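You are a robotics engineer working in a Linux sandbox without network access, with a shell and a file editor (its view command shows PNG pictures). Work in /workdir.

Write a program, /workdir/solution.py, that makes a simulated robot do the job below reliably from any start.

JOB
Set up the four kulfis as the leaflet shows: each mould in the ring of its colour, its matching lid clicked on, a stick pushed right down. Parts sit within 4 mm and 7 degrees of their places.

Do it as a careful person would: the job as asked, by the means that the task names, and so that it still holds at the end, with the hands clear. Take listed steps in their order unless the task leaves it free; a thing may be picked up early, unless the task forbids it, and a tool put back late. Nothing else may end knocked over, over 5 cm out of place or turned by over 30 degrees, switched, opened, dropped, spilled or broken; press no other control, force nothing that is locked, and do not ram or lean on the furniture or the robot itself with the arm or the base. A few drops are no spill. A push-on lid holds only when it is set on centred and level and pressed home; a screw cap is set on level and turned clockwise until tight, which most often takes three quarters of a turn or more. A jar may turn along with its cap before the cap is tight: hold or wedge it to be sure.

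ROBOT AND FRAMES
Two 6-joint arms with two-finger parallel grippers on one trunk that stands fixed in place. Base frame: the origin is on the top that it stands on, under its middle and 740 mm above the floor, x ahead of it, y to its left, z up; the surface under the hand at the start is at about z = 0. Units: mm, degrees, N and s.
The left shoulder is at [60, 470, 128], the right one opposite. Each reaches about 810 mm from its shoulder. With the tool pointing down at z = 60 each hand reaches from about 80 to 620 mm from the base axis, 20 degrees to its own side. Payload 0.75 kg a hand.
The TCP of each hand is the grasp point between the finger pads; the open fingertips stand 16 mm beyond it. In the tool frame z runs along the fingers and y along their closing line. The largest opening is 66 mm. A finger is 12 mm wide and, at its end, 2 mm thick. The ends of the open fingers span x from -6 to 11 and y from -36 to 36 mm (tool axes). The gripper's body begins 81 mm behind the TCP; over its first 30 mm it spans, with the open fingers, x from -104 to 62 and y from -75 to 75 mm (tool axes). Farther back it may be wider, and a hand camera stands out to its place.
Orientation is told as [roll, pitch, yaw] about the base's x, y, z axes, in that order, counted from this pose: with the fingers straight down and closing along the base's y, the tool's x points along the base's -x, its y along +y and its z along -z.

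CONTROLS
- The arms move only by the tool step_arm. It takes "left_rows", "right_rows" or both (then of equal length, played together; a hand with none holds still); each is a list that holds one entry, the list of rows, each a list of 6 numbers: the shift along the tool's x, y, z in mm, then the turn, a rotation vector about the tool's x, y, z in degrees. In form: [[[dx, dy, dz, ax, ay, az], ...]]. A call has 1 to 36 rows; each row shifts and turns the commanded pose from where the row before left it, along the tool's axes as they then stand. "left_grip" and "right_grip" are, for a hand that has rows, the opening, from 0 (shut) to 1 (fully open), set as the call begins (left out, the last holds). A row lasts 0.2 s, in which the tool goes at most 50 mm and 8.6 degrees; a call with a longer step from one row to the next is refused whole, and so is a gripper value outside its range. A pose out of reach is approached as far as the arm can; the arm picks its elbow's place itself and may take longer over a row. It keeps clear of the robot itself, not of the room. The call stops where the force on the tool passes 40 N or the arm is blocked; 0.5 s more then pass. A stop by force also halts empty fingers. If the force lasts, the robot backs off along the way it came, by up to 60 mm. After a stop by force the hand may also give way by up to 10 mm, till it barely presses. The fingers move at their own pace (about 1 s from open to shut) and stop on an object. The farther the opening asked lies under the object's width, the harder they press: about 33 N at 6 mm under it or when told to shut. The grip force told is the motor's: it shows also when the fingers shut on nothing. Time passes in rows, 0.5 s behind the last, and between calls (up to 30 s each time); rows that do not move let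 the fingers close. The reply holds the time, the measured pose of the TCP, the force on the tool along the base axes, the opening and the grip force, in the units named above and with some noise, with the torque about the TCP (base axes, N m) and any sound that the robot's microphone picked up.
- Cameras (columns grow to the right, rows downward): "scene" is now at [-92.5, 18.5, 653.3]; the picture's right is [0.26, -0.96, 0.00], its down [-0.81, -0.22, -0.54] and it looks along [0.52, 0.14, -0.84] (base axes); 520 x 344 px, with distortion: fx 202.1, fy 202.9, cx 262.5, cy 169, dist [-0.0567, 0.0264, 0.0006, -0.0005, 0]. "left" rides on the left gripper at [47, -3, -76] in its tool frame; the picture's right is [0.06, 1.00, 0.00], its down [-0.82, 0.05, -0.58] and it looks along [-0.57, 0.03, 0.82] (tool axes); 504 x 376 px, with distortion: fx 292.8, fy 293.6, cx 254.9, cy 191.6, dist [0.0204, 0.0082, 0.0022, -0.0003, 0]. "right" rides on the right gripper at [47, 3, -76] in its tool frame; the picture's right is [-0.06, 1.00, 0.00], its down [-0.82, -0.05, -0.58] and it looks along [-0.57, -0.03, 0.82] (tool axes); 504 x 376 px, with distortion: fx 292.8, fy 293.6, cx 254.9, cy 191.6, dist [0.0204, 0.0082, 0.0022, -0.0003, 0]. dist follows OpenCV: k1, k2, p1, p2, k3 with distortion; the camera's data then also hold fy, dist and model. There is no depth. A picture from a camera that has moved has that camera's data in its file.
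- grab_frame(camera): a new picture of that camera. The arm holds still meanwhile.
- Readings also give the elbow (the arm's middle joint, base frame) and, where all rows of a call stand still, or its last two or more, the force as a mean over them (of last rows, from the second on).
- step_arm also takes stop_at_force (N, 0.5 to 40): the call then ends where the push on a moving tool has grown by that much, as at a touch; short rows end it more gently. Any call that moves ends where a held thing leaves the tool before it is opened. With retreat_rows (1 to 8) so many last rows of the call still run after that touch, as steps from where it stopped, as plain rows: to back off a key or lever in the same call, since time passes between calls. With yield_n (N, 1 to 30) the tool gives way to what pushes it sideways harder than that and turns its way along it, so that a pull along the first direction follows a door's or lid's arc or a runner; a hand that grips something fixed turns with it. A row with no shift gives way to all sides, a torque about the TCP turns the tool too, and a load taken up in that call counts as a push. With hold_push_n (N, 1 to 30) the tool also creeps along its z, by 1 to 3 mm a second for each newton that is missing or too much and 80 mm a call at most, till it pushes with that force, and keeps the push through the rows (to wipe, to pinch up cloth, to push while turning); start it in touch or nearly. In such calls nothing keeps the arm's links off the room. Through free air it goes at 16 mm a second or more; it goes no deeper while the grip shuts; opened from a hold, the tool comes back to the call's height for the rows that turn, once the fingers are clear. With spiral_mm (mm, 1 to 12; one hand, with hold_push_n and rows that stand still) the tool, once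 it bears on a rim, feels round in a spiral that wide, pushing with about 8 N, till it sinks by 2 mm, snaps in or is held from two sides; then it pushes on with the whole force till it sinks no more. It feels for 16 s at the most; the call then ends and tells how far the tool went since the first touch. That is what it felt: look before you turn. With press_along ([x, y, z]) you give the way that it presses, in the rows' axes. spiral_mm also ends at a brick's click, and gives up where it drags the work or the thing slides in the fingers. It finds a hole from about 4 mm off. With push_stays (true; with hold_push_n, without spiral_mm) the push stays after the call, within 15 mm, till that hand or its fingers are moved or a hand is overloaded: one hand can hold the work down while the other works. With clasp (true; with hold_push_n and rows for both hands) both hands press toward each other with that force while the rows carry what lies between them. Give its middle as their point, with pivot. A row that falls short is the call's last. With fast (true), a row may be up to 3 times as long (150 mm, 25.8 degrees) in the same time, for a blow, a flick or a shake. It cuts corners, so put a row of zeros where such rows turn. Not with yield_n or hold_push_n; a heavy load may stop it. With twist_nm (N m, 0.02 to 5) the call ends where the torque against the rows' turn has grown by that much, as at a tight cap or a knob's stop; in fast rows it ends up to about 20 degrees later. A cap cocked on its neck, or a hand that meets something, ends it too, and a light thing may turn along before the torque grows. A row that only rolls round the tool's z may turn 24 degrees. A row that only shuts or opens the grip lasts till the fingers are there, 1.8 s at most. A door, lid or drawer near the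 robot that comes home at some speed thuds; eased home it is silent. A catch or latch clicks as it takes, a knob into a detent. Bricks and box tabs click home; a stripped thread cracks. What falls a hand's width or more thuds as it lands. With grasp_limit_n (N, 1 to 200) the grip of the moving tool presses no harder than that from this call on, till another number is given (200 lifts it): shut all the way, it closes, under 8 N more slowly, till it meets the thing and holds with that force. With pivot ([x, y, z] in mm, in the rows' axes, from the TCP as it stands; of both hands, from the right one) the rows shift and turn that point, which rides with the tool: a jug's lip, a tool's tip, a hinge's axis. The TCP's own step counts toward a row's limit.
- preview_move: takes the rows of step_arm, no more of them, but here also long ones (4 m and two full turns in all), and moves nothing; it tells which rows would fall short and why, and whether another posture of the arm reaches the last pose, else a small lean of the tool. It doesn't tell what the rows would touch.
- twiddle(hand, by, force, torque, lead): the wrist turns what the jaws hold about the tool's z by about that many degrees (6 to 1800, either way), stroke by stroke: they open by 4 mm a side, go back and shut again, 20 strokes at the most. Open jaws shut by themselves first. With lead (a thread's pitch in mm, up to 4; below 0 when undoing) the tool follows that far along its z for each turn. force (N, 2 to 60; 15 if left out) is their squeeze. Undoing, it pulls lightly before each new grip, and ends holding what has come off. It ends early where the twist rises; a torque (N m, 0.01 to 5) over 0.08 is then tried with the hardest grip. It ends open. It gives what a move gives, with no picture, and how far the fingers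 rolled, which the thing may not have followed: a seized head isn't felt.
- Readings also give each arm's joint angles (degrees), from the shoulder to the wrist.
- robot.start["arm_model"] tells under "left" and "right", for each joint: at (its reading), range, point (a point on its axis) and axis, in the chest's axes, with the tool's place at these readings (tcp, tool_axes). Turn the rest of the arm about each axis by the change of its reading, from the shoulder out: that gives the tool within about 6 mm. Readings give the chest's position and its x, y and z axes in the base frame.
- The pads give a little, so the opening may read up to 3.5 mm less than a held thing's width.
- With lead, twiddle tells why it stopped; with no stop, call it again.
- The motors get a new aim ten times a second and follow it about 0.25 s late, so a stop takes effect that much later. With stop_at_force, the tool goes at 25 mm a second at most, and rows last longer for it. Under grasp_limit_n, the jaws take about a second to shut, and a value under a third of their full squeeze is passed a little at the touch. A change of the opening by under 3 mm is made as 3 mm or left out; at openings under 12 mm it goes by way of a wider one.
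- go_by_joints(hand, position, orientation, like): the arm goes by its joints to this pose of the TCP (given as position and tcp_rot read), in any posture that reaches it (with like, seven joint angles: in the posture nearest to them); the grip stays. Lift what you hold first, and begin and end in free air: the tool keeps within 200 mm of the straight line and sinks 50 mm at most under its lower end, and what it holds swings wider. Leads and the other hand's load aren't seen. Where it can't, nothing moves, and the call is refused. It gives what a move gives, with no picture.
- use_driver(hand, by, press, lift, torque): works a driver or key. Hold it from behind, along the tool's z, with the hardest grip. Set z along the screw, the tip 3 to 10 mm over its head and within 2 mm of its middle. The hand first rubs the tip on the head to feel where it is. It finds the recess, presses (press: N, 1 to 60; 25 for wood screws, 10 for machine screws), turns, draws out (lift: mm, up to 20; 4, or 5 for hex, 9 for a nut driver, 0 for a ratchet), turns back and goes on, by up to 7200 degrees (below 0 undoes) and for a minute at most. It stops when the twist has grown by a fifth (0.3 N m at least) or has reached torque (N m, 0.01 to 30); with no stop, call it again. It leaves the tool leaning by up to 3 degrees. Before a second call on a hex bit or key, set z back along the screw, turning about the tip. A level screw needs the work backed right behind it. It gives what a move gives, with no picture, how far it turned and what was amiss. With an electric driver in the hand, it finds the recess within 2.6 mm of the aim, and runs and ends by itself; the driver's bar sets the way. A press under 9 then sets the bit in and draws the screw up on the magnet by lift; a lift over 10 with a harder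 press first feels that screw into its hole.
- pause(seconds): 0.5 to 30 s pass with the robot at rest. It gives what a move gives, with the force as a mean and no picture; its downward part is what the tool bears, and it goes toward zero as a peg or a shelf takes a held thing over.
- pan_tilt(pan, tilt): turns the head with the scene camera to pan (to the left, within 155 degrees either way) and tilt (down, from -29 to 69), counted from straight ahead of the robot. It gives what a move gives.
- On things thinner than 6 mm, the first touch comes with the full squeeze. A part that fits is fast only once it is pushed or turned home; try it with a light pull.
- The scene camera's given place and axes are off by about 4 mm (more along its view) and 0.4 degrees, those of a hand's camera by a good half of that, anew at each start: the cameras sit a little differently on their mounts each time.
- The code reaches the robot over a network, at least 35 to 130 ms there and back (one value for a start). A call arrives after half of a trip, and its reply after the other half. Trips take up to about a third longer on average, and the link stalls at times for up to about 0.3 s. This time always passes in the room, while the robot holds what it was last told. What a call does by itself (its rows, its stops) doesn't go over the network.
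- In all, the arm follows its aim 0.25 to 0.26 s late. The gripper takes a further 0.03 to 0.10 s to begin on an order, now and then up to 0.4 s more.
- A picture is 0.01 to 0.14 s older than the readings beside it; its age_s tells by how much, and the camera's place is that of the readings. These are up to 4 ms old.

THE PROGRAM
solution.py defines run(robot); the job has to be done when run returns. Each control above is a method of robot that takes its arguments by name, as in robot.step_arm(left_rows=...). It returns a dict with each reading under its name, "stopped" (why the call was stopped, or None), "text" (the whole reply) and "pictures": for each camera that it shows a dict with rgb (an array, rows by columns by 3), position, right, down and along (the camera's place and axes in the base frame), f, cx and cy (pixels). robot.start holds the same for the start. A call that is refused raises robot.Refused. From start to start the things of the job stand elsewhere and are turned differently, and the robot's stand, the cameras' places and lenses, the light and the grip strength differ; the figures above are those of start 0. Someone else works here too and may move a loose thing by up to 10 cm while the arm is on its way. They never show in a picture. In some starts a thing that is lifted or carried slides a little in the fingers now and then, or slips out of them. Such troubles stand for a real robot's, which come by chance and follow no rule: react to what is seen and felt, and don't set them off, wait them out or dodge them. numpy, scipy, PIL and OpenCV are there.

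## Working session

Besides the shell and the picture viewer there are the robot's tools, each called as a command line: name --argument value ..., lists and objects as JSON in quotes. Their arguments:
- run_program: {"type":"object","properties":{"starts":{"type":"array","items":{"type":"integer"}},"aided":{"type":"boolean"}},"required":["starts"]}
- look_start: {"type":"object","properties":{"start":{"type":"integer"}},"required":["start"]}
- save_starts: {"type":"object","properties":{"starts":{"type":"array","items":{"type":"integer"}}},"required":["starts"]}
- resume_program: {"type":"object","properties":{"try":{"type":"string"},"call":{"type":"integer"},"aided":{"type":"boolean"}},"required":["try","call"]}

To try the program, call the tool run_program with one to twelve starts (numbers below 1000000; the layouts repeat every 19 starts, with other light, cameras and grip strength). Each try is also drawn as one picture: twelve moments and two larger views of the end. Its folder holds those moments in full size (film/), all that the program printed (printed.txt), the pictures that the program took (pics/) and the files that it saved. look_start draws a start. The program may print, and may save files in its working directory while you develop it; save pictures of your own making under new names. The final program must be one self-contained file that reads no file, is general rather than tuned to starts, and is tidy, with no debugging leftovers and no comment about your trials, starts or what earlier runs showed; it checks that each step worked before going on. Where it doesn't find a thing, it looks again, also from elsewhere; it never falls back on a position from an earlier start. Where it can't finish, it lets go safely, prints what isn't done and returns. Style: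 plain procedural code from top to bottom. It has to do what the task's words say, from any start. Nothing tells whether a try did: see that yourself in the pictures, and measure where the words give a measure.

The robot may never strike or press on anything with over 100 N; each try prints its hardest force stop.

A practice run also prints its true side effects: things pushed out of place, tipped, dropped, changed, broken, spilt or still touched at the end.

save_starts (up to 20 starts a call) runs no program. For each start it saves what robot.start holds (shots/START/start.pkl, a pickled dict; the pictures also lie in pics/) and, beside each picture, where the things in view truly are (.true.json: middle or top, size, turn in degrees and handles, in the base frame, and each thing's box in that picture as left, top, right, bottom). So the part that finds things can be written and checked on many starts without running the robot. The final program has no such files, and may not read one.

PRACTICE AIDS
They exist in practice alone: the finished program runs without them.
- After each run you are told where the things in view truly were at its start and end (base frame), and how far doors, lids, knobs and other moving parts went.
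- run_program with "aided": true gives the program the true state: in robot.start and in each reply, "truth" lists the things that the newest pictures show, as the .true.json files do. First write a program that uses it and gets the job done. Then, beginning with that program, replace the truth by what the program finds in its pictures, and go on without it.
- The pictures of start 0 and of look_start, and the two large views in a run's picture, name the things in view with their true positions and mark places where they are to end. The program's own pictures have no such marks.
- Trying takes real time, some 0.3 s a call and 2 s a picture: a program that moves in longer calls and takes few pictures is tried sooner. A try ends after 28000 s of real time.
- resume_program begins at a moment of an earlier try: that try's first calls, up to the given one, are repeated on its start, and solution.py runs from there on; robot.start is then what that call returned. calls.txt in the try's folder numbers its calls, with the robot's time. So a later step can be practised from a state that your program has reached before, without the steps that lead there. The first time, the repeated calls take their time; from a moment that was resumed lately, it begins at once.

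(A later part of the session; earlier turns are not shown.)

run_program --starts '[13]'

```text
start 13: the program ran to its end; ended at 221 s after 225 calls; force stops 28, the hardest at 65 N; side effects: none; picture: runs/006_start13/film.png
truly, at the start (base frame, mm): kulfi stand middle [417.0, 128.0, 25.0], turned -80.0 degrees; mango mould middle [314.0, 548.0, 19.0], turned -179.0 degrees; bamboo stick middle [492.0, -129.0, 67.0], turned -90.0 degrees; pistachio mould middle [457.0, 348.0, 49.0], turned 43.0 degrees; bamboo stick middle [492.0, -169.0, 67.0], turned -90.0 degrees; rose mould middle [371.0, 408.0, 49.0], turned -25.0 degrees; bamboo stick middle [491.0, -209.0, 67.0], turned -90.0 degrees; chocolate mould middle [450.0, 430.0, 49.0], turned 45.0 degrees; bamboo stick middle [491.0, -249.0, 67.0], turned -90.0 degrees; yellow mould lid middle [316.0, -259.0, 20.0], turned -135.0 degrees; green mould lid middle [406.0, -142.0, 20.0], turned -90.0 degrees; pink mould lid middle [325.0, -106.0, 20.0], turned -176.0 degrees; brown mould lid middle [424.0, -243.0, 20.0], turned 100.0 degrees; stick board middle [396.0, -189.0, 17.0], turned -90.0 degrees; kulfi leaflet middle [618.0, 149.0, 133.0], turned -90.0 degrees; mould board middle [377.0, 414.0, 5.0], turned -89.0 degrees
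truly, at the end (base frame, mm): kulfi stand middle [417.0, 128.0, 25.0], turned -80.0 degrees; mango mould middle [314.0, 548.0, 19.0], turned -179.0 degrees; bamboo stick middle [492.0, -129.0, 67.0], turned -90.0 degrees; pistachio mould middle [457.0, 348.0, 49.0], turned 43.0 degrees; bamboo stick middle [492.0, -169.0, 67.0], turned -90.0 degrees; rose mould middle [371.0, 408.0, 49.0], turned -25.0 degrees; bamboo stick middle [491.0, -209.0, 67.0], turned -90.0 degrees; chocolate mould middle [450.0, 430.0, 49.0], turned 45.0 degrees; bamboo stick middle [491.0, -249.0, 67.0], turned -90.0 degrees; yellow mould lid middle [316.0, -259.0, 20.0], turned -135.0 degrees; green mould lid middle [406.0, -142.0, 20.0], turned -90.0 degrees; pink mould lid middle [325.0, -106.0, 20.0], turned -176.0 degrees; brown mould lid middle [424.0, -243.0, 20.0], turned 100.0 degrees; yellow t-shirt middle [333.0, -491.0, 32.0], its own corners (two of the hem, then the upper outer ends) [[254.0, -495.0, 1.0], [326.0, -487.0, 1.0], [382.0, -589.0, 1.0], [278.0, -414.0, 1.0]], the middle of its top edge [417.0, -514.0, 5.0], 21% lying open; mould board middle [377.0, 414.0, 5.0], turned -89.0 degrees; stick board middle [396.0, -189.0, 17.0], turned -90.0 degrees
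   4.83] [-1.6 -3.3  5. ] e [ 0. -0. -0.  0. -0.  0.] tau [-0.02 -0.73  0.42 -0.02  0.66  0.03]
   !! step_arm stopped in row 3 (right hand): the force on the tool passed its limit at 49 N (the readings are from after the stop); the commanded pose is now the measured one {'stops so far': '25, the hardest at 65 N', 'stopped in row 3 (right hand)': 'the force on the tool passed its limit at 49 N (the readings are from after the stop); the commanded pose is now the measured one'}
-36 [ 170.   -247.14    4.93] [-0.4 -0.8  5. ] e [ 0. -0.  0.  0.  0.  0.] tau [ 0.06 -1.08 -0.77  0.03  0.11 -0.05]
   !! step_arm stopped in row 3 (right hand): the force on the tool passed its limit at 60 N (the readings are from after the stop); the commanded pose is now the measured one {'stops so far': '26, the hardest at 65 N', 'stopped in row 3 (right hand)': 'the force on the tool passed its limit at 60 N (the readings are from after the stop); the commanded pose is now the measured one'}
-39 [ 170.28 -246.62    4.93] [-1.5 -2.4  5.2] e [ 0. -0. -0.  0. -0.  0.] tau [ 0.09 -0.9  -0.   -0.01  0.47 -0.02]
   !! step_arm stopped in row 3 (right hand): the force on the tool passed its limit at 64 N (the readings are from after the stop); the commanded pose is now the measured one {'stops so far': '27, the hardest at 65 N', 'stopped in row 3 (right hand)': 'the force on the tool passed its limit at 64 N (the readings are from after the stop); the commanded pose is now the measured one'}
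-20 [ 170.39 -246.67    4.93] [-1.1 -3.   7.3] e [ 0. -0. -0.  0.  0.  0.] tau [-0.04 -1.33 -0.33 -0.07  0.51 -0.04]
   !! step_arm stopped in row 4 (right hand): the force on the tool passed its limit at 46 N (the readings are from after the stop); the commanded pose is now the measured one {'stops so far': '28, the hardest at 65 N', 'stopped in row 4 (right hand)': 'the force on the tool passed its limit at 46 N (the readings are from after the stop); the commanded pose is now the measured one'}
-5 [ 170.76 -246.85    4.63] [ -4.76 -14.68  36.05] e [ 0.  0.  0.  0. -0.  0.] tau [-0.56 -7.13 -2.3  -0.04  1.93  0.02]
   !! step_arm None {'stops so far': '28, the hardest at 65 N'}
20 [ 170.31 -250.84   20.52] [ 0.27 -0.24 -1.99] e [ 0.65 -0.17 -0.54 -0.48  0.02  1.19] tau [-0.05  0.46  0.49 -0.09  0.03 -0.04]
   !! step_arm None {'stops so far': '28, the hardest at 65 N'}
   !! step_arm None {'stops so far': '28, the hardest at 65 N'}
   !! step_arm None {'stops so far': '28, the hardest at 65 N'}
```

```bash
cd /workdir && ls -la . src dev runs && cat runs/006_start13/printed.txt | head -150
```

```text
.:
total 60
drwxr-xr-x 10 agent agent  4096 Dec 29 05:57 .
drwxr-xr-x 22 root  root   4096 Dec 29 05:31 ..
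drwxr-xr-x  2 agent agent  4096 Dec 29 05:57 __pycache__
drwxr-xr-x  2 agent agent  4096 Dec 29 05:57 dev
drwxr-xr-x  2 agent agent  4096 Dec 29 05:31 pics
drwxr-xr-x  9 agent agent  4096 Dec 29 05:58 runs
drwxr-xr-x 21 agent agent  4096 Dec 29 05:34 shots
-rw-r--r--  1 agent agent 14045 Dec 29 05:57 solution.py
drwxr-xr-x  2 agent agent  4096 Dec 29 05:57 src
drwxr-xr-x  3 agent agent  4096 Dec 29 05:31 start0
drwxr-xr-x  2 agent agent  4096 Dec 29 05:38 v

dev:
total 68
drwxr-xr-x  2 agent agent  4096 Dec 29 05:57 .
drwxr-xr-x 10 agent agent  4096 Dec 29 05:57 ..
-rw-r--r--  1 agent agent  1879 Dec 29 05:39 base0.py
-rwxr-xr-x  1 agent agent   211 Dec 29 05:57 build.sh
-rw-r--r--  1 agent agent  1012 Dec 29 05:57 devlog.py
-rw-r--r--  1 agent agent  2755 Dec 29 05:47 errmodel.py
-rw-r--r--  1 agent agent  2151 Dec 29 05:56 fing.py
-rw-r--r--  1 agent agent  3678 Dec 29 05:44 fit_stand0.py
-rw-r--r--  1 agent agent  2442 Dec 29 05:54 fric.py
-rw-r--r--  1 agent agent  1088 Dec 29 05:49 jm.py
-rw-r--r--  1 agent agent  1613 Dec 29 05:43 kin.py
-rw-r--r--  1 agent agent 11103 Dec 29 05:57 lib.py
-rw-r--r--  1 agent agent   834 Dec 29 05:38 mont.py
-rw-r--r--  1 agent agent  1930 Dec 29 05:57 t_settle.py
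-rw-r--r--  1 agent agent  1677 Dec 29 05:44 vis0.py

runs:
total 36
drwxr-xr-x  9 agent agent 4096 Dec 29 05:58 .
drwxr-xr-x 10 agent agent 4096 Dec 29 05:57 ..
drwxr-xr-x  3 agent agent 4096 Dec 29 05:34 002_start1
drwxr-xr-x  4 agent agent 4096 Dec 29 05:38 003_start0
drwxr-xr-x  4 agent agent 4096 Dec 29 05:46 004_start13
drwxr-xr-x  4 agent agent 4096 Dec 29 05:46 004_start2
drwxr-xr-x  4 agent agent 4096 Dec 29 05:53 005_start13
drwxr-xr-x  4 agent agent 4096 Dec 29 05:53 005_start2
drwxr-xr-x  4 agent agent 4096 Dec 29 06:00 006_start13

src:
total 24
drwxr-xr-x  2 agent agent 4096 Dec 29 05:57 .
drwxr-xr-x 10 agent agent 4096 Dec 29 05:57 ..
-rw-r--r--  1 agent agent 5694 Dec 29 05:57 p1_base.py
-rw-r--r--  1 agent agent 5409 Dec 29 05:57 p2_motion.py
left 0 [1.29 1.39 0.78 0.79 0.99 0.85] [-0.09 -0.05 -0.28 -0.    0.34  0.08]
left 0 [0.51 2.48 1.16 0.93 0.94 1.56] [ 0.07 -0.14  0.03  0.06  0.15 -0.02]
left 0 [0.87 1.13 0.68 0.73 0.99 0.78] [ 0.07 -0.06 -0.18 -0.    0.54  0.15]
[[ 0.03 -0.82  0.03  0.62  0.21  0.68  0.63 -0.51]
 [ 0.21  0.08 -0.35  0.75  0.63 -0.11 -1.05  0.01]
 [ 0.6   0.51 -0.2   0.11  0.01 -0.11 -0.    0.21]]
left 15 [1.87 1.1  2.26 1.08 1.28 1.98] [-0.08 -0.03 -0.06  0.13  0.08 -0.03]
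left 15 [1.61 0.91 1.58 1.42 0.5  0.44] [-0.13 -0.06 -0.1   0.12  0.4  -0.04]
left 15 [1.93 1.22 1.3  0.74 2.25 0.79] [-0.12 -0.14 -0.02 -0.05  0.56  0.12]
[[-0.02  0.29 -0.47 -0.46  0.29 -0.04  0.42  0.01]
 [ 1.69  0.82 -0.35 -0.21 -0.44  0.71  0.41 -0.03]
 [-0.09  0.81 -1.29  0.31  0.02 -0.89 -0.29  1.82]]
left 45 [1.18 1.01 0.64 1.98 0.78 1.01] [-0.03 -0.2   0.14 -0.16  0.13  0.19]
left 45 [2.22 0.82 1.04 2.08 1.67 0.83] [ 0.03  0.01 -0.21  0.12  0.22 -0.03]
left 45 [1.2  0.83 0.74 2.09 1.84 2.02] [ 0.04 -0.07 -0.11 -0.1   0.06  0.34]
[[ 0.27 -0.28  1.38 -1.    0.03 -0.28 -0.96 -0.35]
 [-1.   -0.5   0.78 -0.28 -0.24 -0.05  0.66 -0.44]
 [ 0.91 -0.9  -0.7   1.28  0.97  1.17 -1.43  1.73]]
12 [170.34 250.13  12.22] [ 0.88 -0.25  1.2 ] e [ 0.24  0.25  0.4   0.08 -0.05  0.36] tau [-0.19 -0.29 -0.45 -0.12 -0.04  0.01]
9 [170.34 250.33   9.42] [ 0.1  -0.05  1.71] e [ 0.14  0.34  0.36  0.02 -0.05  0.65] tau [-0.02 -0.37 -0.39 -0.01 -0.01  0.  ]
6 [170.34 249.43   5.42] [ 0.63 -0.22  1.35] e [ 0.18 -0.02  0.46  0.17  0.14  0.19] tau [-0.08 -0.36 -0.47 -0.13 -0.08 -0.03]
3 [170.34 249.83   2.82] [-0.04 -0.25  1.3 ] e [-0.11  0.14  0.4   0.14  0.09  0.2 ] tau [-0.   -0.31 -0.36 -0.   -0.03  0.03]
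0 [170.35 249.89   1.52] [-2.4   2.34 10.63] e [ 0.09  0.55  0.43  0.01 -0.21  0.55] tau [ 0.35 -2.16 -1.12  0.09  0.33 -0.07]
-3 [170.28 249.68   1.42] [-5.18  7.25 23.72] e [-0.05  1.13  0.62 -0.12 -0.91  0.67] tau [ 0.47 -4.63 -1.73  0.13  1.15 -0.11]
   !! step_arm stopped in row 3 (left hand): the force on the tool passed its limit at 40 N (the readings are from after the stop); the commanded pose is now the measured one {'stops so far': '1, the hardest at 40 N', 'stopped in row 3 (left hand)': 'the force on the tool passed its limit at 40 N (the readings are from after the stop); the commanded pose is now the measured one'}
-6 [170.28 249.78   1.52] [-10.29  13.07  34.91] e [ 0. -0. -0.  0.  0.  0.] tau [ 0.83 -6.77 -1.54  0.31  2.04  0.01]
   !! step_arm stopped in row 3 (left hand): the force on the tool passed its limit at 48 N (the readings are from after the stop); the commanded pose is now the measured one {'stops so far': '2, the hardest at 48 N', 'stopped in row 3 (left hand)': 'the force on the tool passed its limit at 48 N (the readings are from after the stop); the commanded pose is now the measured one'}
-9 [170.33 249.76   1.52] [-0.6  4.1  8.5] e [ 0. -0.  0.  0.  0.  0.] tau [-0.29 -1.59 -0.25 -0.1   0.64 -0.01]
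   !! step_arm stopped in row 3 (left hand): the force on the tool passed its limit at 62 N (the readings are from after the stop); the commanded pose is now the measured one {'stops so far': '3, the hardest at 62 N', 'stopped in row 3 (left hand)': 'the force on the tool passed its limit at 62 N (the readings are from after the stop); the commanded pose is now the measured one'}
-12 [170.29 249.76   1.52] [-3.   5.2  7.8] e [ 0.  0. -0.  0.  0.  0.] tau [ 0.21 -1.21  0.68  0.11  0.9  -0.1 ]
   !! step_arm stopped in row 3 (left hand): the force on the tool passed its limit at 48 N (the readings are from after the stop); the commanded pose is now the measured one {'stops so far': '4, the hardest at 62 N', 'stopped in row 3 (left hand)': 'the force on the tool passed its limit at 48 N (the readings are from after the stop); the commanded pose is now the measured one'}
-15 [170.31 249.72   1.62] [-1.4  4.6  8.1] e [ 0.  0.  0.  0. -0.  0.] tau [-0.16 -1.45  0.11 -0.03  0.72 -0.02]
   !! step_arm stopped in row 3 (left hand): the force on the tool passed its limit at 49 N (the readings are from after the stop); the commanded pose is now the measured one {'stops so far': '5, the hardest at 62 N', 'stopped in row 3 (left hand)': 'the force on the tool passed its limit at 49 N (the readings are from after the stop); the commanded pose is now the measured one'}
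-18 [170.26 249.7    1.62] [-1.4  4.4  8.8] e [ 0. -0.  0.  0. -0.  0.] tau [-0.11 -1.6  -0.1  -0.05  0.69 -0.05]
   !! step_arm stopped in row 3 (left hand): the force on the tool passed its limit at 49 N (the readings are from after the stop); the commanded pose is now the measured one {'stops so far': '6, the hardest at 62 N', 'stopped in row 3 (left hand)': 'the force on the tool passed its limit at 49 N (the readings are from after the stop); the commanded pose is now the measured one'}
-21 [170.23 249.7    1.62] [-1.4  4.7  7.9] e [ 0.  0. -0.  0. -0.  0.] tau [-0.18 -1.37  0.21 -0.03  0.76 -0.02]
   !! step_arm stopped in row 3 (left hand): the force on the tool passed its limit at 61 N (the readings are from after the stop); the commanded pose is now the measured one {'stops so far': '7, the hardest at 62 N', 'stopped in row 3 (left hand)': 'the force on the tool passed its limit at 61 N (the readings are from after the stop); the commanded pose is now the measured one'}
-24 [170.24 249.66   1.62] [-0.9  4.7  9. ] e [ 0. -0.  0.  0.  0.  0.] tau [-0.28 -1.6  -0.07 -0.13  0.78 -0.04]
   !! step_arm stopped in row 3 (left hand): the force on the tool passed its limit at 53 N (the readings are from after the stop); the commanded pose is now the measured one {'stops so far': '8, the hardest at 62 N', 'stopped in row 3 (left hand)': 'the force on the tool passed its limit at 53 N (the readings are from after the stop); the commanded pose is now the measured one'}
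-27 [170.25 249.73   1.62] [-1.2  4.   8.2] e [ 0. -0.  0.  0. -0.  0.] tau [-0.11 -1.49 -0.14 -0.05  0.62 -0.05]
   !! step_arm stopped in row 3 (left hand): the force on the tool passed its limit at 47 N (the readings are from after the stop); the commanded pose is now the measured one {'stops so far': '9, the hardest at 62 N', 'stopped in row 3 (left hand)': 'the force on the tool passed its limit at 47 N (the readings are from after the stop); the commanded pose is now the measured one'}
-30 [170.22 249.73   1.63] [-0.4  4.9  7.9] e [ 0.  0. -0.  0. -0.  0.] tau [-0.38 -1.38  0.16 -0.15  0.77 -0.05]
   !! step_arm stopped in row 3 (left hand): the force on the tool passed its limit at 65 N (the readings are from after the stop); the commanded pose is now the measured one {'stops so far': '10, the hardest at 65 N', 'stopped in row 3 (left hand)': 'the force on the tool passed its limit at 65 N (the readings are from after the stop); the commanded pose is now the measured one'}
-33 [170.24 249.71   1.63] [-0.2  3.6  8.5] e [ 0. -0. -0.  0. -0.  0.] tau [-0.31 -1.65 -0.51 -0.18  0.53 -0.03]
   !! step_arm stopped in row 3 (left hand): the force on the tool passed its limit at 49 N (the readings are from after the stop); the commanded pose is now the measured one {'stops so far': '11, the hardest at 65 N', 'stopped in row 3 (left hand)': 'the force on the tool passed its limit at 49 N (the readings are from after the stop); the commanded pose is now the measured one'}
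-36 [170.26 249.68   1.63] [-1.   4.3  7.5] e [0. 0. 0. 0. 0. 0.] tau [-0.2  -1.29  0.12 -0.05  0.7  -0.04]
   !! step_arm stopped in row 3 (left hand): the force on the tool passed its limit at 64 N (the readings are from after the stop); the commanded pose is now the measured one {'stops so far': '12, the hardest at 65 N', 'stopped in row 3 (left hand)': 'the force on the tool passed its limit at 64 N (the readings are from after the stop); the commanded pose is now the measured one'}
-39 [170.31 249.81   1.63] [-3.2  5.4  9.6] e [ 0.  0.  0.  0. -0.  0.] tau [ 0.24 -1.63  0.33  0.09  0.85 -0.1 ]
   !! step_arm stopped in row 3 (left hand): the force on the tool passed its limit at 62 N (the readings are from after the stop); the commanded pose is now the measured one {'stops so far': '13, the hardest at 65 N', 'stopped in row 3 (left hand)': 'the force on the tool passed its limit at 62 N (the readings are from after the stop); the commanded pose is now the measured one'}
-20 [170.31 249.82   1.63] [-4.1  5.7  9.4] e [ 0. -0. -0.  0.  0.  0.] tau [ 0.38 -1.51  0.62  0.22  0.93 -0.07]
   !! step_arm None {'stops so far': '13, the hardest at 65 N'}
-5 [170.29 249.31   1.42] [-6.87 14.54 28.44] e [-0.52  2.07 -0.57  0.43 -0.72 -0.21] tau [ 0.16 -5.14  0.04  0.01  2.25 -0.19]
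   !! step_arm None {'stops so far': '13, the hardest at 65 N'}
20 [169.82 249.01  21.92] [-0.48 -0.34 -1.33] e [-0.27  0.05 -0.39 -0.08  0.13 -0.02] tau [0.09 0.37 0.33 0.13 0.04 0.04]
   !! step_arm None {'stops so far': '13, the hardest at 65 N'}
   !! step_arm None {'stops so far': '13, the hardest at 65 N'}
   !! step_arm None {'stops so far': '13, the hardest at 65 N'}
   !! step_arm None {'stops so far': '13, the hardest at 65 N'}
   !! step_arm None {'stops so far': '13, the hardest at 65 N'}
   !! step_arm None {'stops so far': '13, the hardest at 65 N'}
   !! step_arm None {'stops so far': '13, the hardest at 65 N'}
   !! step_arm None {'stops so far': '13, the hardest at 65 N'}
   !! step_arm None {'stops so far': '13, the hardest at 65 N'}
   !! step_arm None {'stops so far': '13, the hardest at 65 N'}
right 0 [1.34 0.83 0.91 1.26 0.66 0.55] [ 0.06 -0.54  0.1  -0.03  0.27  0.51]
   !! step_arm None {'stops so far': '13, the hardest at 65 N'}
   !! step_arm None {'stops so far': '13, the hardest at 65 N'}
   !! step_arm None {'stops so far': '13, the hardest at 65 N'}
   !! step_arm None {'stops so far': '13, the hardest at 65 N'}
   !! step_arm None {'stops so far': '13, the hardest at 65 N'}
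   !! step_arm None {'stops so far': '13, the hardest at 65 N'}
right 0 [0.64 1.39 0.81 1.29 1.12 1.58] [ 0.21 -0.59  0.25 -0.21  0.24  0.52]
   !! step_arm None {'stops so far': '13, the hardest at 65 N'}
   !! step_arm None {'stops so far': '13, the hardest at 65 N'}
   !! step_arm None {'stops so far': '13, the hardest at 65 N'}
   !! step_arm None {'stops so far': '13, the hardest at 65 N'}
   !! step_arm None {'stops so far': '13, the hardest at 65 N'}
   !! step_arm None {'stops so far': '13, the hardest at 65 N'}
right 0 [0.35 0.27 0.34 0.32 1.1  0.74] [ 0.22 -0.59  0.25 -0.02  0.3   0.53]
   !! step_arm None {'stops so far': '13, the hardest at 65 N'}
   !! step_arm None {'stops so far': '13, the hardest at 65 N'}
   !! step_arm None {'stops so far': '13, the hardest at 65 N'}
   !! step_arm None {'stops so far': '13, the hardest at 65 N'}
   !! step_arm None {'stops so far': '13, the hardest at 65 N'}
   !! step_arm None {'stops so far': '13, the hardest at 65 N'}
   !! step_arm None {'stops so far': '13, the hardest at 65 N'}
   !! step_arm None {'stops so far': '13, the hardest at 65 N'}
[[ 0.13 -0.17  0.26 -0.37 -0.05  0.36 -1.17 -0.37]
 [ 0.67  0.27  0.88  0.37  0.45 -0.58  0.87  0.57]
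 [ 1.96  0.76  0.05 -0.84 -0.14 -0.41 -0.03 -0.94]]
   !! step_arm None {'stops so far': '13, the hardest at 65 N'}
   !! step_arm None {'stops so far': '13, the hardest at 65 N'}
   !! step_arm None {'stops so far': '13, the hardest at 65 N'}
   !! step_arm None {'stops so far': '13, the hardest at 65 N'}
   !! step_arm None {'stops so far': '13, the hardest at 65 N'}
   !! step_arm None {'stops so far': '13, the hardest at 65 N'}
   !! step_arm None {'stops so far': '13, the hardest at 65 N'}
right 15 [1.79 1.52 1.58 2.33 1.38 0.62] [ 0.28 -0.34  0.38 -0.41 -0.14  0.52]
   !! step_arm None {'stops so far': '13, the hardest at 65 N'}
   !! step_arm None {'stops so far': '13, the hardest at 65 N'}
   !! step_arm None {'stops so far': '13, the hardest at 65 N'}
   !! step_arm None {'stops so far': '13, the hardest at 65 N'}
   !! step_arm None {'stops so far': '13, the hardest at 65 N'}
   !! step_arm None {'stops so far': '13, the hardest at 65 N'}
right 15 [1.56 1.38 2.09 0.96 1.07 1.71] [ 0.04 -0.28  0.38 -0.37  0.07  0.48]
   !! step_arm None {'stops so far': '13, the hardest at 65 N'}
   !! step_arm None {'stops so far': '13, the hardest at 65 N'}
   !! step_arm None {'stops so far': '13, the hardest at 65 N'}
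   !! step_arm None {'stops so far': '13, the hardest at 65 N'}
   !! step_arm None {'stops so far': '13, the hardest at 65 N'}
   !! step_arm None {'stops so far': '13, the hardest at 65 N'}
right 15 [1.25 1.75 1.08 1.86 2.62 0.79] [ 0.19 -0.28  0.1  -0.33  0.14  0.37]
   !! step_arm None {'stops so far': '13, the hardest at 65 N'}
   !! step_arm None {'stops so far': '13, the hardest at 65 N'}
   !! step_arm None {'stops so far': '13, the hardest at 65 N'}
   !! step_arm None {'stops so far': '13, the hardest at 65 N'}
   !! step_arm None {'stops so far': '13, the hardest at 65 N'}
   !! step_arm None {'stops so far': '13, the hardest at 65 N'}
   !! step_arm None {'stops so far': '13, the hardest at 65 N'}
   !! step_arm None {'stops so far': '13, the hardest at 65 N'}
[[ 0.3   0.22 -0.64 -0.44 -0.44 -0.97  0.42 -0.76]
 [ 0.27  0.46  0.26  0.26  0.36  0.82  0.16  0.18]
 [ 0.12  0.42  1.72 -1.68  0.22  1.62  0.92  0.92]]
   !! step_arm None {'stops so far': '13, the hardest at 65 N'}
   !! step_arm None {'stops so far': '13, the hardest at 65 N'}
   !! step_arm None {'stops so far': '13, the hardest at 65 N'}
   !! step_arm None {'stops so far': '13, the hardest at 65 N'}
   !! step_arm None {'stops so far': '13, the hardest at 65 N'}
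   !! step_arm None {'stops so far': '13, the hardest at 65 N'}
   !! step_arm None {'stops so far': '13, the hardest at 65 N'}
right 45 [0.42 2.2  0.56 1.89 0.92 0.83] [ 0.1  -0.26  0.02 -0.7   0.31  0.78]
   !! step_arm None {'stops so far': '13, the hardest at 65 N'}
   !! step_arm None {'stops so far': '13, the hardest at 65 N'}
   !! step_arm None {'stops so far': '13, the hardest at 65 N'}
   !! step_arm None {'stops so far': '13, the hardest at 65 N'}
   !! step_arm None {'stops so far': '13, the hardest at 65 N'}
   !! step_arm None {'stops so far': '13, the hardest at 65 N'}
right 45 [1.39 1.46 1.56 1.21 0.87 1.84] [-0.02 -0.14  0.21 -0.43  0.4   0.58]
   !! step_arm None {'stops so far': '13, the hardest at 65 N'}
   !! step_arm None {'stops so far': '13, the hardest at 65 N'}
   !! step_arm None {'stops so far': '13, the hardest at 65 N'}
   !! step_arm None {'stops so far': '13, the hardest at 65 N'}
   !! step_arm None {'stops so far': '13, the hardest at 65 N'}
   !! step_arm None {'stops so far': '13, the hardest at 65 N'}
right 45 [4.26 1.49 0.62 0.59 0.24 0.41] [-0.06 -0.18 -0.04 -0.85  0.18  0.98]
   !! step_arm None {'stops so far': '13, the hardest at 65 N'}
   !! step_arm None {'stops so far': '13, the hardest at 65 N'}
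   !! step_arm None {'stops so far': '13, the hardest at 65 N'}
   !! step_arm None {'stops so far': '13, the hardest at 65 N'}
   !! step_arm None {'stops so far': '13, the hardest at 65 N'}
```

```bash
cd /workdir && cat src/p1_base.py src/p2_motion.py dev/devlog.py dev/build.sh
```

```text
"""Set up four kulfis: every mould into its ring, then the lids clicked on, then the sticks pushed down.

Millimetres, degrees, newtons. A part's pose is its foot (middle of its underside) and its up axis.
A hand's pose is the middle between its fingertips and the tool's axes.
"""
import cv2
import numpy as np
from scipy.optimize import least_squares
from scipy.spatial import cKDTree
from scipy.spatial.transform import Rotation

# ---------------------------------------------------------------- the robot

HANDS = ("left", "right")
OTHER = {"left": "right", "right": "left"}
MIRROR = {"left": -1.0, "right": 1.0}
UPPER_ARM, ELBOW_BEND, FOREARM, WRIST_TO_TCP = 305.94, 11.31, 300.0, 199.7
JOINT_LOW = np.array([-100.0, -75.0, 24.0, -150.0, 18.0, -168.0])
JOINT_HIGH = np.array([120.0, 64.0, 150.0, 150.0, 121.0, 168.0])
TIP_IN_TOOL = np.array([3.5, 0.0, 16.0])
FULL_GAP = 66.0
TOOL_DOWN = np.diag([-1.0, 1.0, -1.0])
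UP = np.array([0.0, 0.0, 1.0])
SAG = np.array([0.0, 0.155, 0.17, 0.0, 0.4, 0.0])             # degrees a joint gives per N m of its own weight
STICTION = np.array([0.26, 0.2, 0.42, 0.12, 0.15, 0.2])       # degrees a moving joint trails its command
STICTION_PER_NM = np.array([0.0, 0.07, 0.0, 0.0, 0.0, 0.0])

# ---------------------------------------------------------------- the kit

COLOURS = ("yellow", "green", "pink", "brown")                # in their order along the stand
RING_PITCH, RING_OUTER, RING_INNER, STAND_TOP, STAND_FLOOR = 72.0, 29.85, 21.8, 49.0, 3.0

arms = {}       # per hand: command, readings and calibration
world = {}      # the robot, the last reply and all that has been seen


# ---------------------------------------------------------------- geometry

def unit(v):
    v = np.asarray(v, float)
    return v / np.maximum(np.linalg.norm(v, axis=-1, keepdims=True), 1e-9)


def length(v):
    return np.linalg.norm(v, axis=-1)


def angle(a, b):
    return np.degrees(np.arccos(np.clip((unit(a) * unit(b)).sum(-1), -1, 1)))


def turn(vector):
    return Rotation.from_rotvec(vector, degrees=True).as_matrix()


def turn_vector(matrix):
    return Rotation.from_matrix(matrix).as_rotvec(degrees=True)


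def about(axis, degrees):
    """Rotation matrices about base axis 0, 1 or 2, for any array of angles."""
    a = np.radians(np.asarray(degrees, float))
    i, j = (axis + 1) % 3, (axis + 2) % 3
    m = np.zeros(a.shape + (3, 3))
    m[..., axis, axis] = 1
    m[..., i, i] = m[..., j, j] = np.cos(a)
    m[..., j, i], m[..., i, j] = np.sin(a), -np.sin(a)
    return m


def frame_of(axis):
    """Axes whose z is the given direction."""
    z = unit(axis)
    x = unit(np.cross([0.0, 1.0, 0.0], z) if abs(z[2]) > 0.7 else np.cross(UP, z))
    return np.stack([x, np.cross(z, x), z], -1)


def spokes(count):
    a = np.arange(count) * 2 * np.pi / count
    return np.c_[np.cos(a), np.sin(a), np.zeros(count)]


# ---------------------------------------------------------------- kinematics

def shoulder(hand):
    return np.array([60.0, -470.0 * MIRROR[hand], 127.9])


def chain(hand, q):
    """TCP, tool axes, and the point and axis of every joint."""
    s = MIRROR[hand]
    waist = about(2, s * q[..., 0])
    elbow = shoulder(hand) + (waist @ about(1, q[..., 1] + ELBOW_BEND))[..., 2] * UPPER_ARM
    forearm = waist @ about(1, q[..., 1] + q[..., 2])
    wrist = elbow + forearm[..., 2] * FOREARM
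    rolled = forearm @ about(2, s * q[..., 3])
    tool = rolled @ about(1, q[..., 4]) @ about(2, s * q[..., 5])
    base = np.broadcast_to(shoulder(hand), wrist.shape)
    points = np.stack([base, base, elbow, wrist, wrist, wrist], -2)
    axes = np.stack([s * waist[..., 2], waist[..., 1], waist[..., 1],
                     s * forearm[..., 2], rolled[..., 1], s * tool[..., 2]], -2)
    return wrist + tool[..., 2] * WRIST_TO_TCP, tool, points, axes


def solve_joints(hand, tcp, tool):
    """Joint angles for TCP poses, elbow up; NaN where the arm is too short."""
    s = MIRROR[hand]
    w = tcp - tool[..., 2] * WRIST_TO_TCP - shoulder(hand)
    d = length(w)
    with np.errstate(invalid="ignore"):
        lift = np.degrees(np.arccos((UPPER_ARM ** 2 + d * d - FOREARM ** 2) / (2 * UPPER_ARM * d)))
        fold = np.degrees(np.arccos((d * d - UPPER_ARM ** 2 - FOREARM ** 2) / (2 * UPPER_ARM * FOREARM)))
    heading = np.degrees(np.arctan2(w[..., 1], w[..., 0]))
    lean = angle(w, UP) - lift
    m = np.swapaxes(about(2, heading) @ about(1, lean + fold), -1, -2) @ tool
    wrist = np.degrees([s * np.arctan2(m[..., 1, 2], m[..., 0, 2]), np.arccos(np.clip(m[..., 2, 2], -1, 1)),
                        s * np.arctan2(m[..., 2, 1], -m[..., 2, 0])])
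    return np.stack([s * heading, lean - ELBOW_BEND, fold + ELBOW_BEND, *wrist], -1)


def hand_pose(hand, q=None):
    """Where the fingertips truly are at these joint readings (default: the present ones)."""
    arm = arms[hand]
    tcp, tool = chain(hand, (arm["q"] if q is None else q) + arm["zero"])[:2]
    return tcp + tool @ arm["tip"], tool


def joints_for(hand, tip, tool):
    arm = arms[hand]
    return solve_joints(hand, tip - tool @ arm["tip"], tool) - arm["zero"]


def joint_margin(q):
    """Degrees to the nearest limit of the range in use; negative where out of it."""
    return np.nan_to_num(np.minimum(q - JOINT_LOW, JOINT_HIGH - q).min(-1), nan=-99.0)


def weight_torques(hand, q):
    tcp, tool, points, axes = chain(hand, q)
    torques = np.zeros(6)
    for mass, centre, joints in ((0.8, (points[1] + points[2]) / 2, 2), (0.75, (points[2] + points[3]) / 2, 4),
                                 (0.9, points[3] + tool[:, 2] * 70, 6)):
        torques[:joints] -= np.cross(axes, centre - points)[:joints, 2] * mass * 9.81e-3
    return torques


# ---------------------------------------------------------------- motion

def take_readings(reply):
    world["reply"] = reply
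    for hand in HANDS:
        tool = Rotation.from_euler("xyz", reply[hand + "_tcp_rot"], degrees=True).as_matrix() @ TOOL_DOWN
        q = solve_joints(hand, np.array(reply[hand + "_position"], float), tool)
        told = np.delete(np.array(reply[hand + "_joint angles"], float), 2)
        arms[hand]["q"] = q if np.abs(q - told).max() < 1.5 else told
        arms[hand]["gap"] = reply[hand + "_finger_gap"]
        arms[hand]["force"] = np.array(reply.get(hand + "_mean force", reply[hand + "_force"]), float)


def sag(hand, q):
    return -SAG * weight_torques(hand, q)


def stiction(hand, q):
    return STICTION + STICTION_PER_NM * np.abs(weight_torques(hand, q))


def send(hand, commands, **options):
    """Play joint commands as rows. True if the call ran through."""
    arm = arms[hand]
    tcp, tool = chain(hand, np.array([arm["command"], *commands]))[:2]
    back = np.swapaxes(tool[:-1], 1, 2)
    rows = np.c_[(back @ np.diff(tcp, axis=0)[..., None])[..., 0], turn_vector(back @ tool[1:])]
    reply = world["robot"].step_arm(**{hand + "_rows": [rows.tolist()]}, **options)
    take_readings(reply)
    arm["command"] = np.array(commands[-1])
    if reply["stopped"] or any("out of reach" in key for key in reply):
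        arm["command"] = arm["q"] + sag(hand, arm["q"])
        arm["bias"] = np.zeros(6)
        return False
    return True


def follow(hand, path, speed=36.0, rest=0):
    """Go through joint poses at up to speed mm a row, leading each joint by its sag and friction."""
    arm = arms[hand]
    began = previous = arm["q"]
    command, rows = arm["command"], []
    for q in path:
        way = np.clip((q - previous) / 0.08, -1, 1)
        goal = q + sag(hand, q) + arm["bias"] + way * stiction(hand, q)
        tcp, tool = chain(hand, np.linspace(command, goal, 9))[:2]
        turned = length(turn_vector(np.swapaxes(tool[:-1], 1, 2) @ tool[1:])).max()
        count = int(max(length(np.diff(tcp, axis=0)).max() * 8 / speed, turned * 8 / 7.5)) + 1
        rows += list(np.linspace(command, goal, count + 1)[1:])
        began, previous, command = previous, q, goal
    rows += [command] * rest
    for first in range(0, len(rows), 36):
        if not send(hand, rows[first:first + 36]):
            return False
    arm["moved"] = arm["q"] - began
    return True


def learn_bias(hand):
    """After a move in free air: take over what the sag and friction model has missed."""
    arm = arms[hand]
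    q, moved = arm["q"], arm["moved"]
    lead, band = arm["command"] - q - sag(hand, q), stiction(hand, q)
    slid = np.abs(moved) > 0.12
    seen = np.where(slid, lead - np.sign(moved) * band, np.clip(arm["bias"], lead - band, lead + band))
    arm["bias"] += 0.6 * (seen - arm["bias"])


def settle(hand, tip, tool, within=0.8, point=np.zeros(3), tries=7):
    """Bring a point that rides on the hand onto its goal, by the joint readings. Returns what is left."""
    goal = joints_for(hand, tip, tool)
    for attempt in range(tries + 1):
        now, axes = hand_pose(hand)
        left = length(now + axes @ point - tip - tool @ point)
        if attempt == tries or (left < within and length(turn_vector(axes @ tool.T)) < within + 0.5):
            break
        if np.isnan(goal).any() or not follow(hand, [goal], speed=12.0):
            return np.inf
        learn_bias(hand)
    return left


def straight(hand, tip, tool, step=12.0):
    """Joint poses along the straight line from the hand to this pose."""
    now, axes = hand_pose(hand)
    twist = turn_vector(tool @ axes.T)
    count = int(max(length(tip - now) / step, length(twist) / 6)) + 1
    t = np.linspace(0, 1, count + 1)[1:, None]
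    return joints_for(hand, now + (tip - now) * t, turn(twist * t) @ axes)


def slide(hand, tip, tool, speed=12.0):
    path = straight(hand, tip, tool, speed * 0.7)
    return not np.isnan(path).any() and follow(hand, path, speed)


def grip(hand, gap, **options):
    arm = arms[hand]
    send(hand, [arm["command"]] * 2, **{hand + "_grip": float(np.clip(gap / FULL_GAP, 0, 1))}, **options)
    for _ in range(4):
        before = arm["gap"]
        if abs(before - gap) < 1.0:
            break
        send(hand, [arm["command"]])
        if abs(arm["gap"] - before) < 0.3:
            break
    return arm["gap"]


def wake(robot):
    """The first command is the level pose, from which the soft arms have sagged a little."""
    world.clear()
    world.update(robot=robot, white={}, stand=None, stand_views=[], parts={})
    for hand in HANDS:
        arms[hand] = dict(zero=np.zeros(6), tip=TIP_IN_TOOL.copy(), bias=np.zeros(6), moved=np.zeros(6), held=None)
    take_readings(robot.start)
    for hand in HANDS:
        arm = arms[hand]
        tcp, tool = chain(hand, arm["q"])[:2]
        picture = robot.start["pictures"][hand]
        axes = np.array([picture["right"], picture["down"], picture["along"]]).T
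        arm["mount"] = (tool.T @ (picture["position"] - tcp), turn(turn_vector(tool.T @ axes)))
        arm["given mount"] = arm["mount"]
        arm["lens"] = {key: picture[key] for key in ("f", "fy", "cx", "cy", "dist")}
        arm["command"] = arm["q"] + sag(hand, arm["q"])
        if length(turn_vector(tool @ TOOL_DOWN)) < 3:
            arm["command"] = solve_joints(hand, tcp + UP * 9, TOOL_DOWN)




import pickle
np.set_printoptions(precision=2, suppress=True, linewidth=170)
LOG = []
def spy(robot):
    class Spy:
        Refused = robot.Refused
        start = robot.start
        def __getattr__(self, name):
            f = getattr(robot, name)
            def call(**kw):
                r = f(**kw)
                extra = {k: v for k, v in r.items() if k not in robot.start and 'allow' not in k and 'mean force' not in k and k not in ('taken',)}
                if r.get('stopped') or extra: print('   !!', name, r.get('stopped'), extra)
                LOG.append(dict(call=name, kw=kw, r={k: v for k, v in r.items() if k != 'text'}, arms={h: {k: (v.copy() if hasattr(v, 'copy') else v) for k, v in arms[h].items()} for h in arms}))
                return r
            return call
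    LOG.append(dict(call='start', r=robot.start))
    return Spy()
def dump():
    pickle.dump(LOG, open('log.pkl', 'wb'))
def thing(name):
    return [t for t in world['robot'].start['truth'] if t['name'] == name][0]
#!/bin/bash
cd /workdir
if [ -n "$1" ]; then cat $(ls src/p*.py | grep -v p9_) dev/devlog.py "$@" > solution.py; else cat src/p*.py > solution.py; fi
cat src/p*.py > dev/lib.py
python3 -m py_compile solution.py
```

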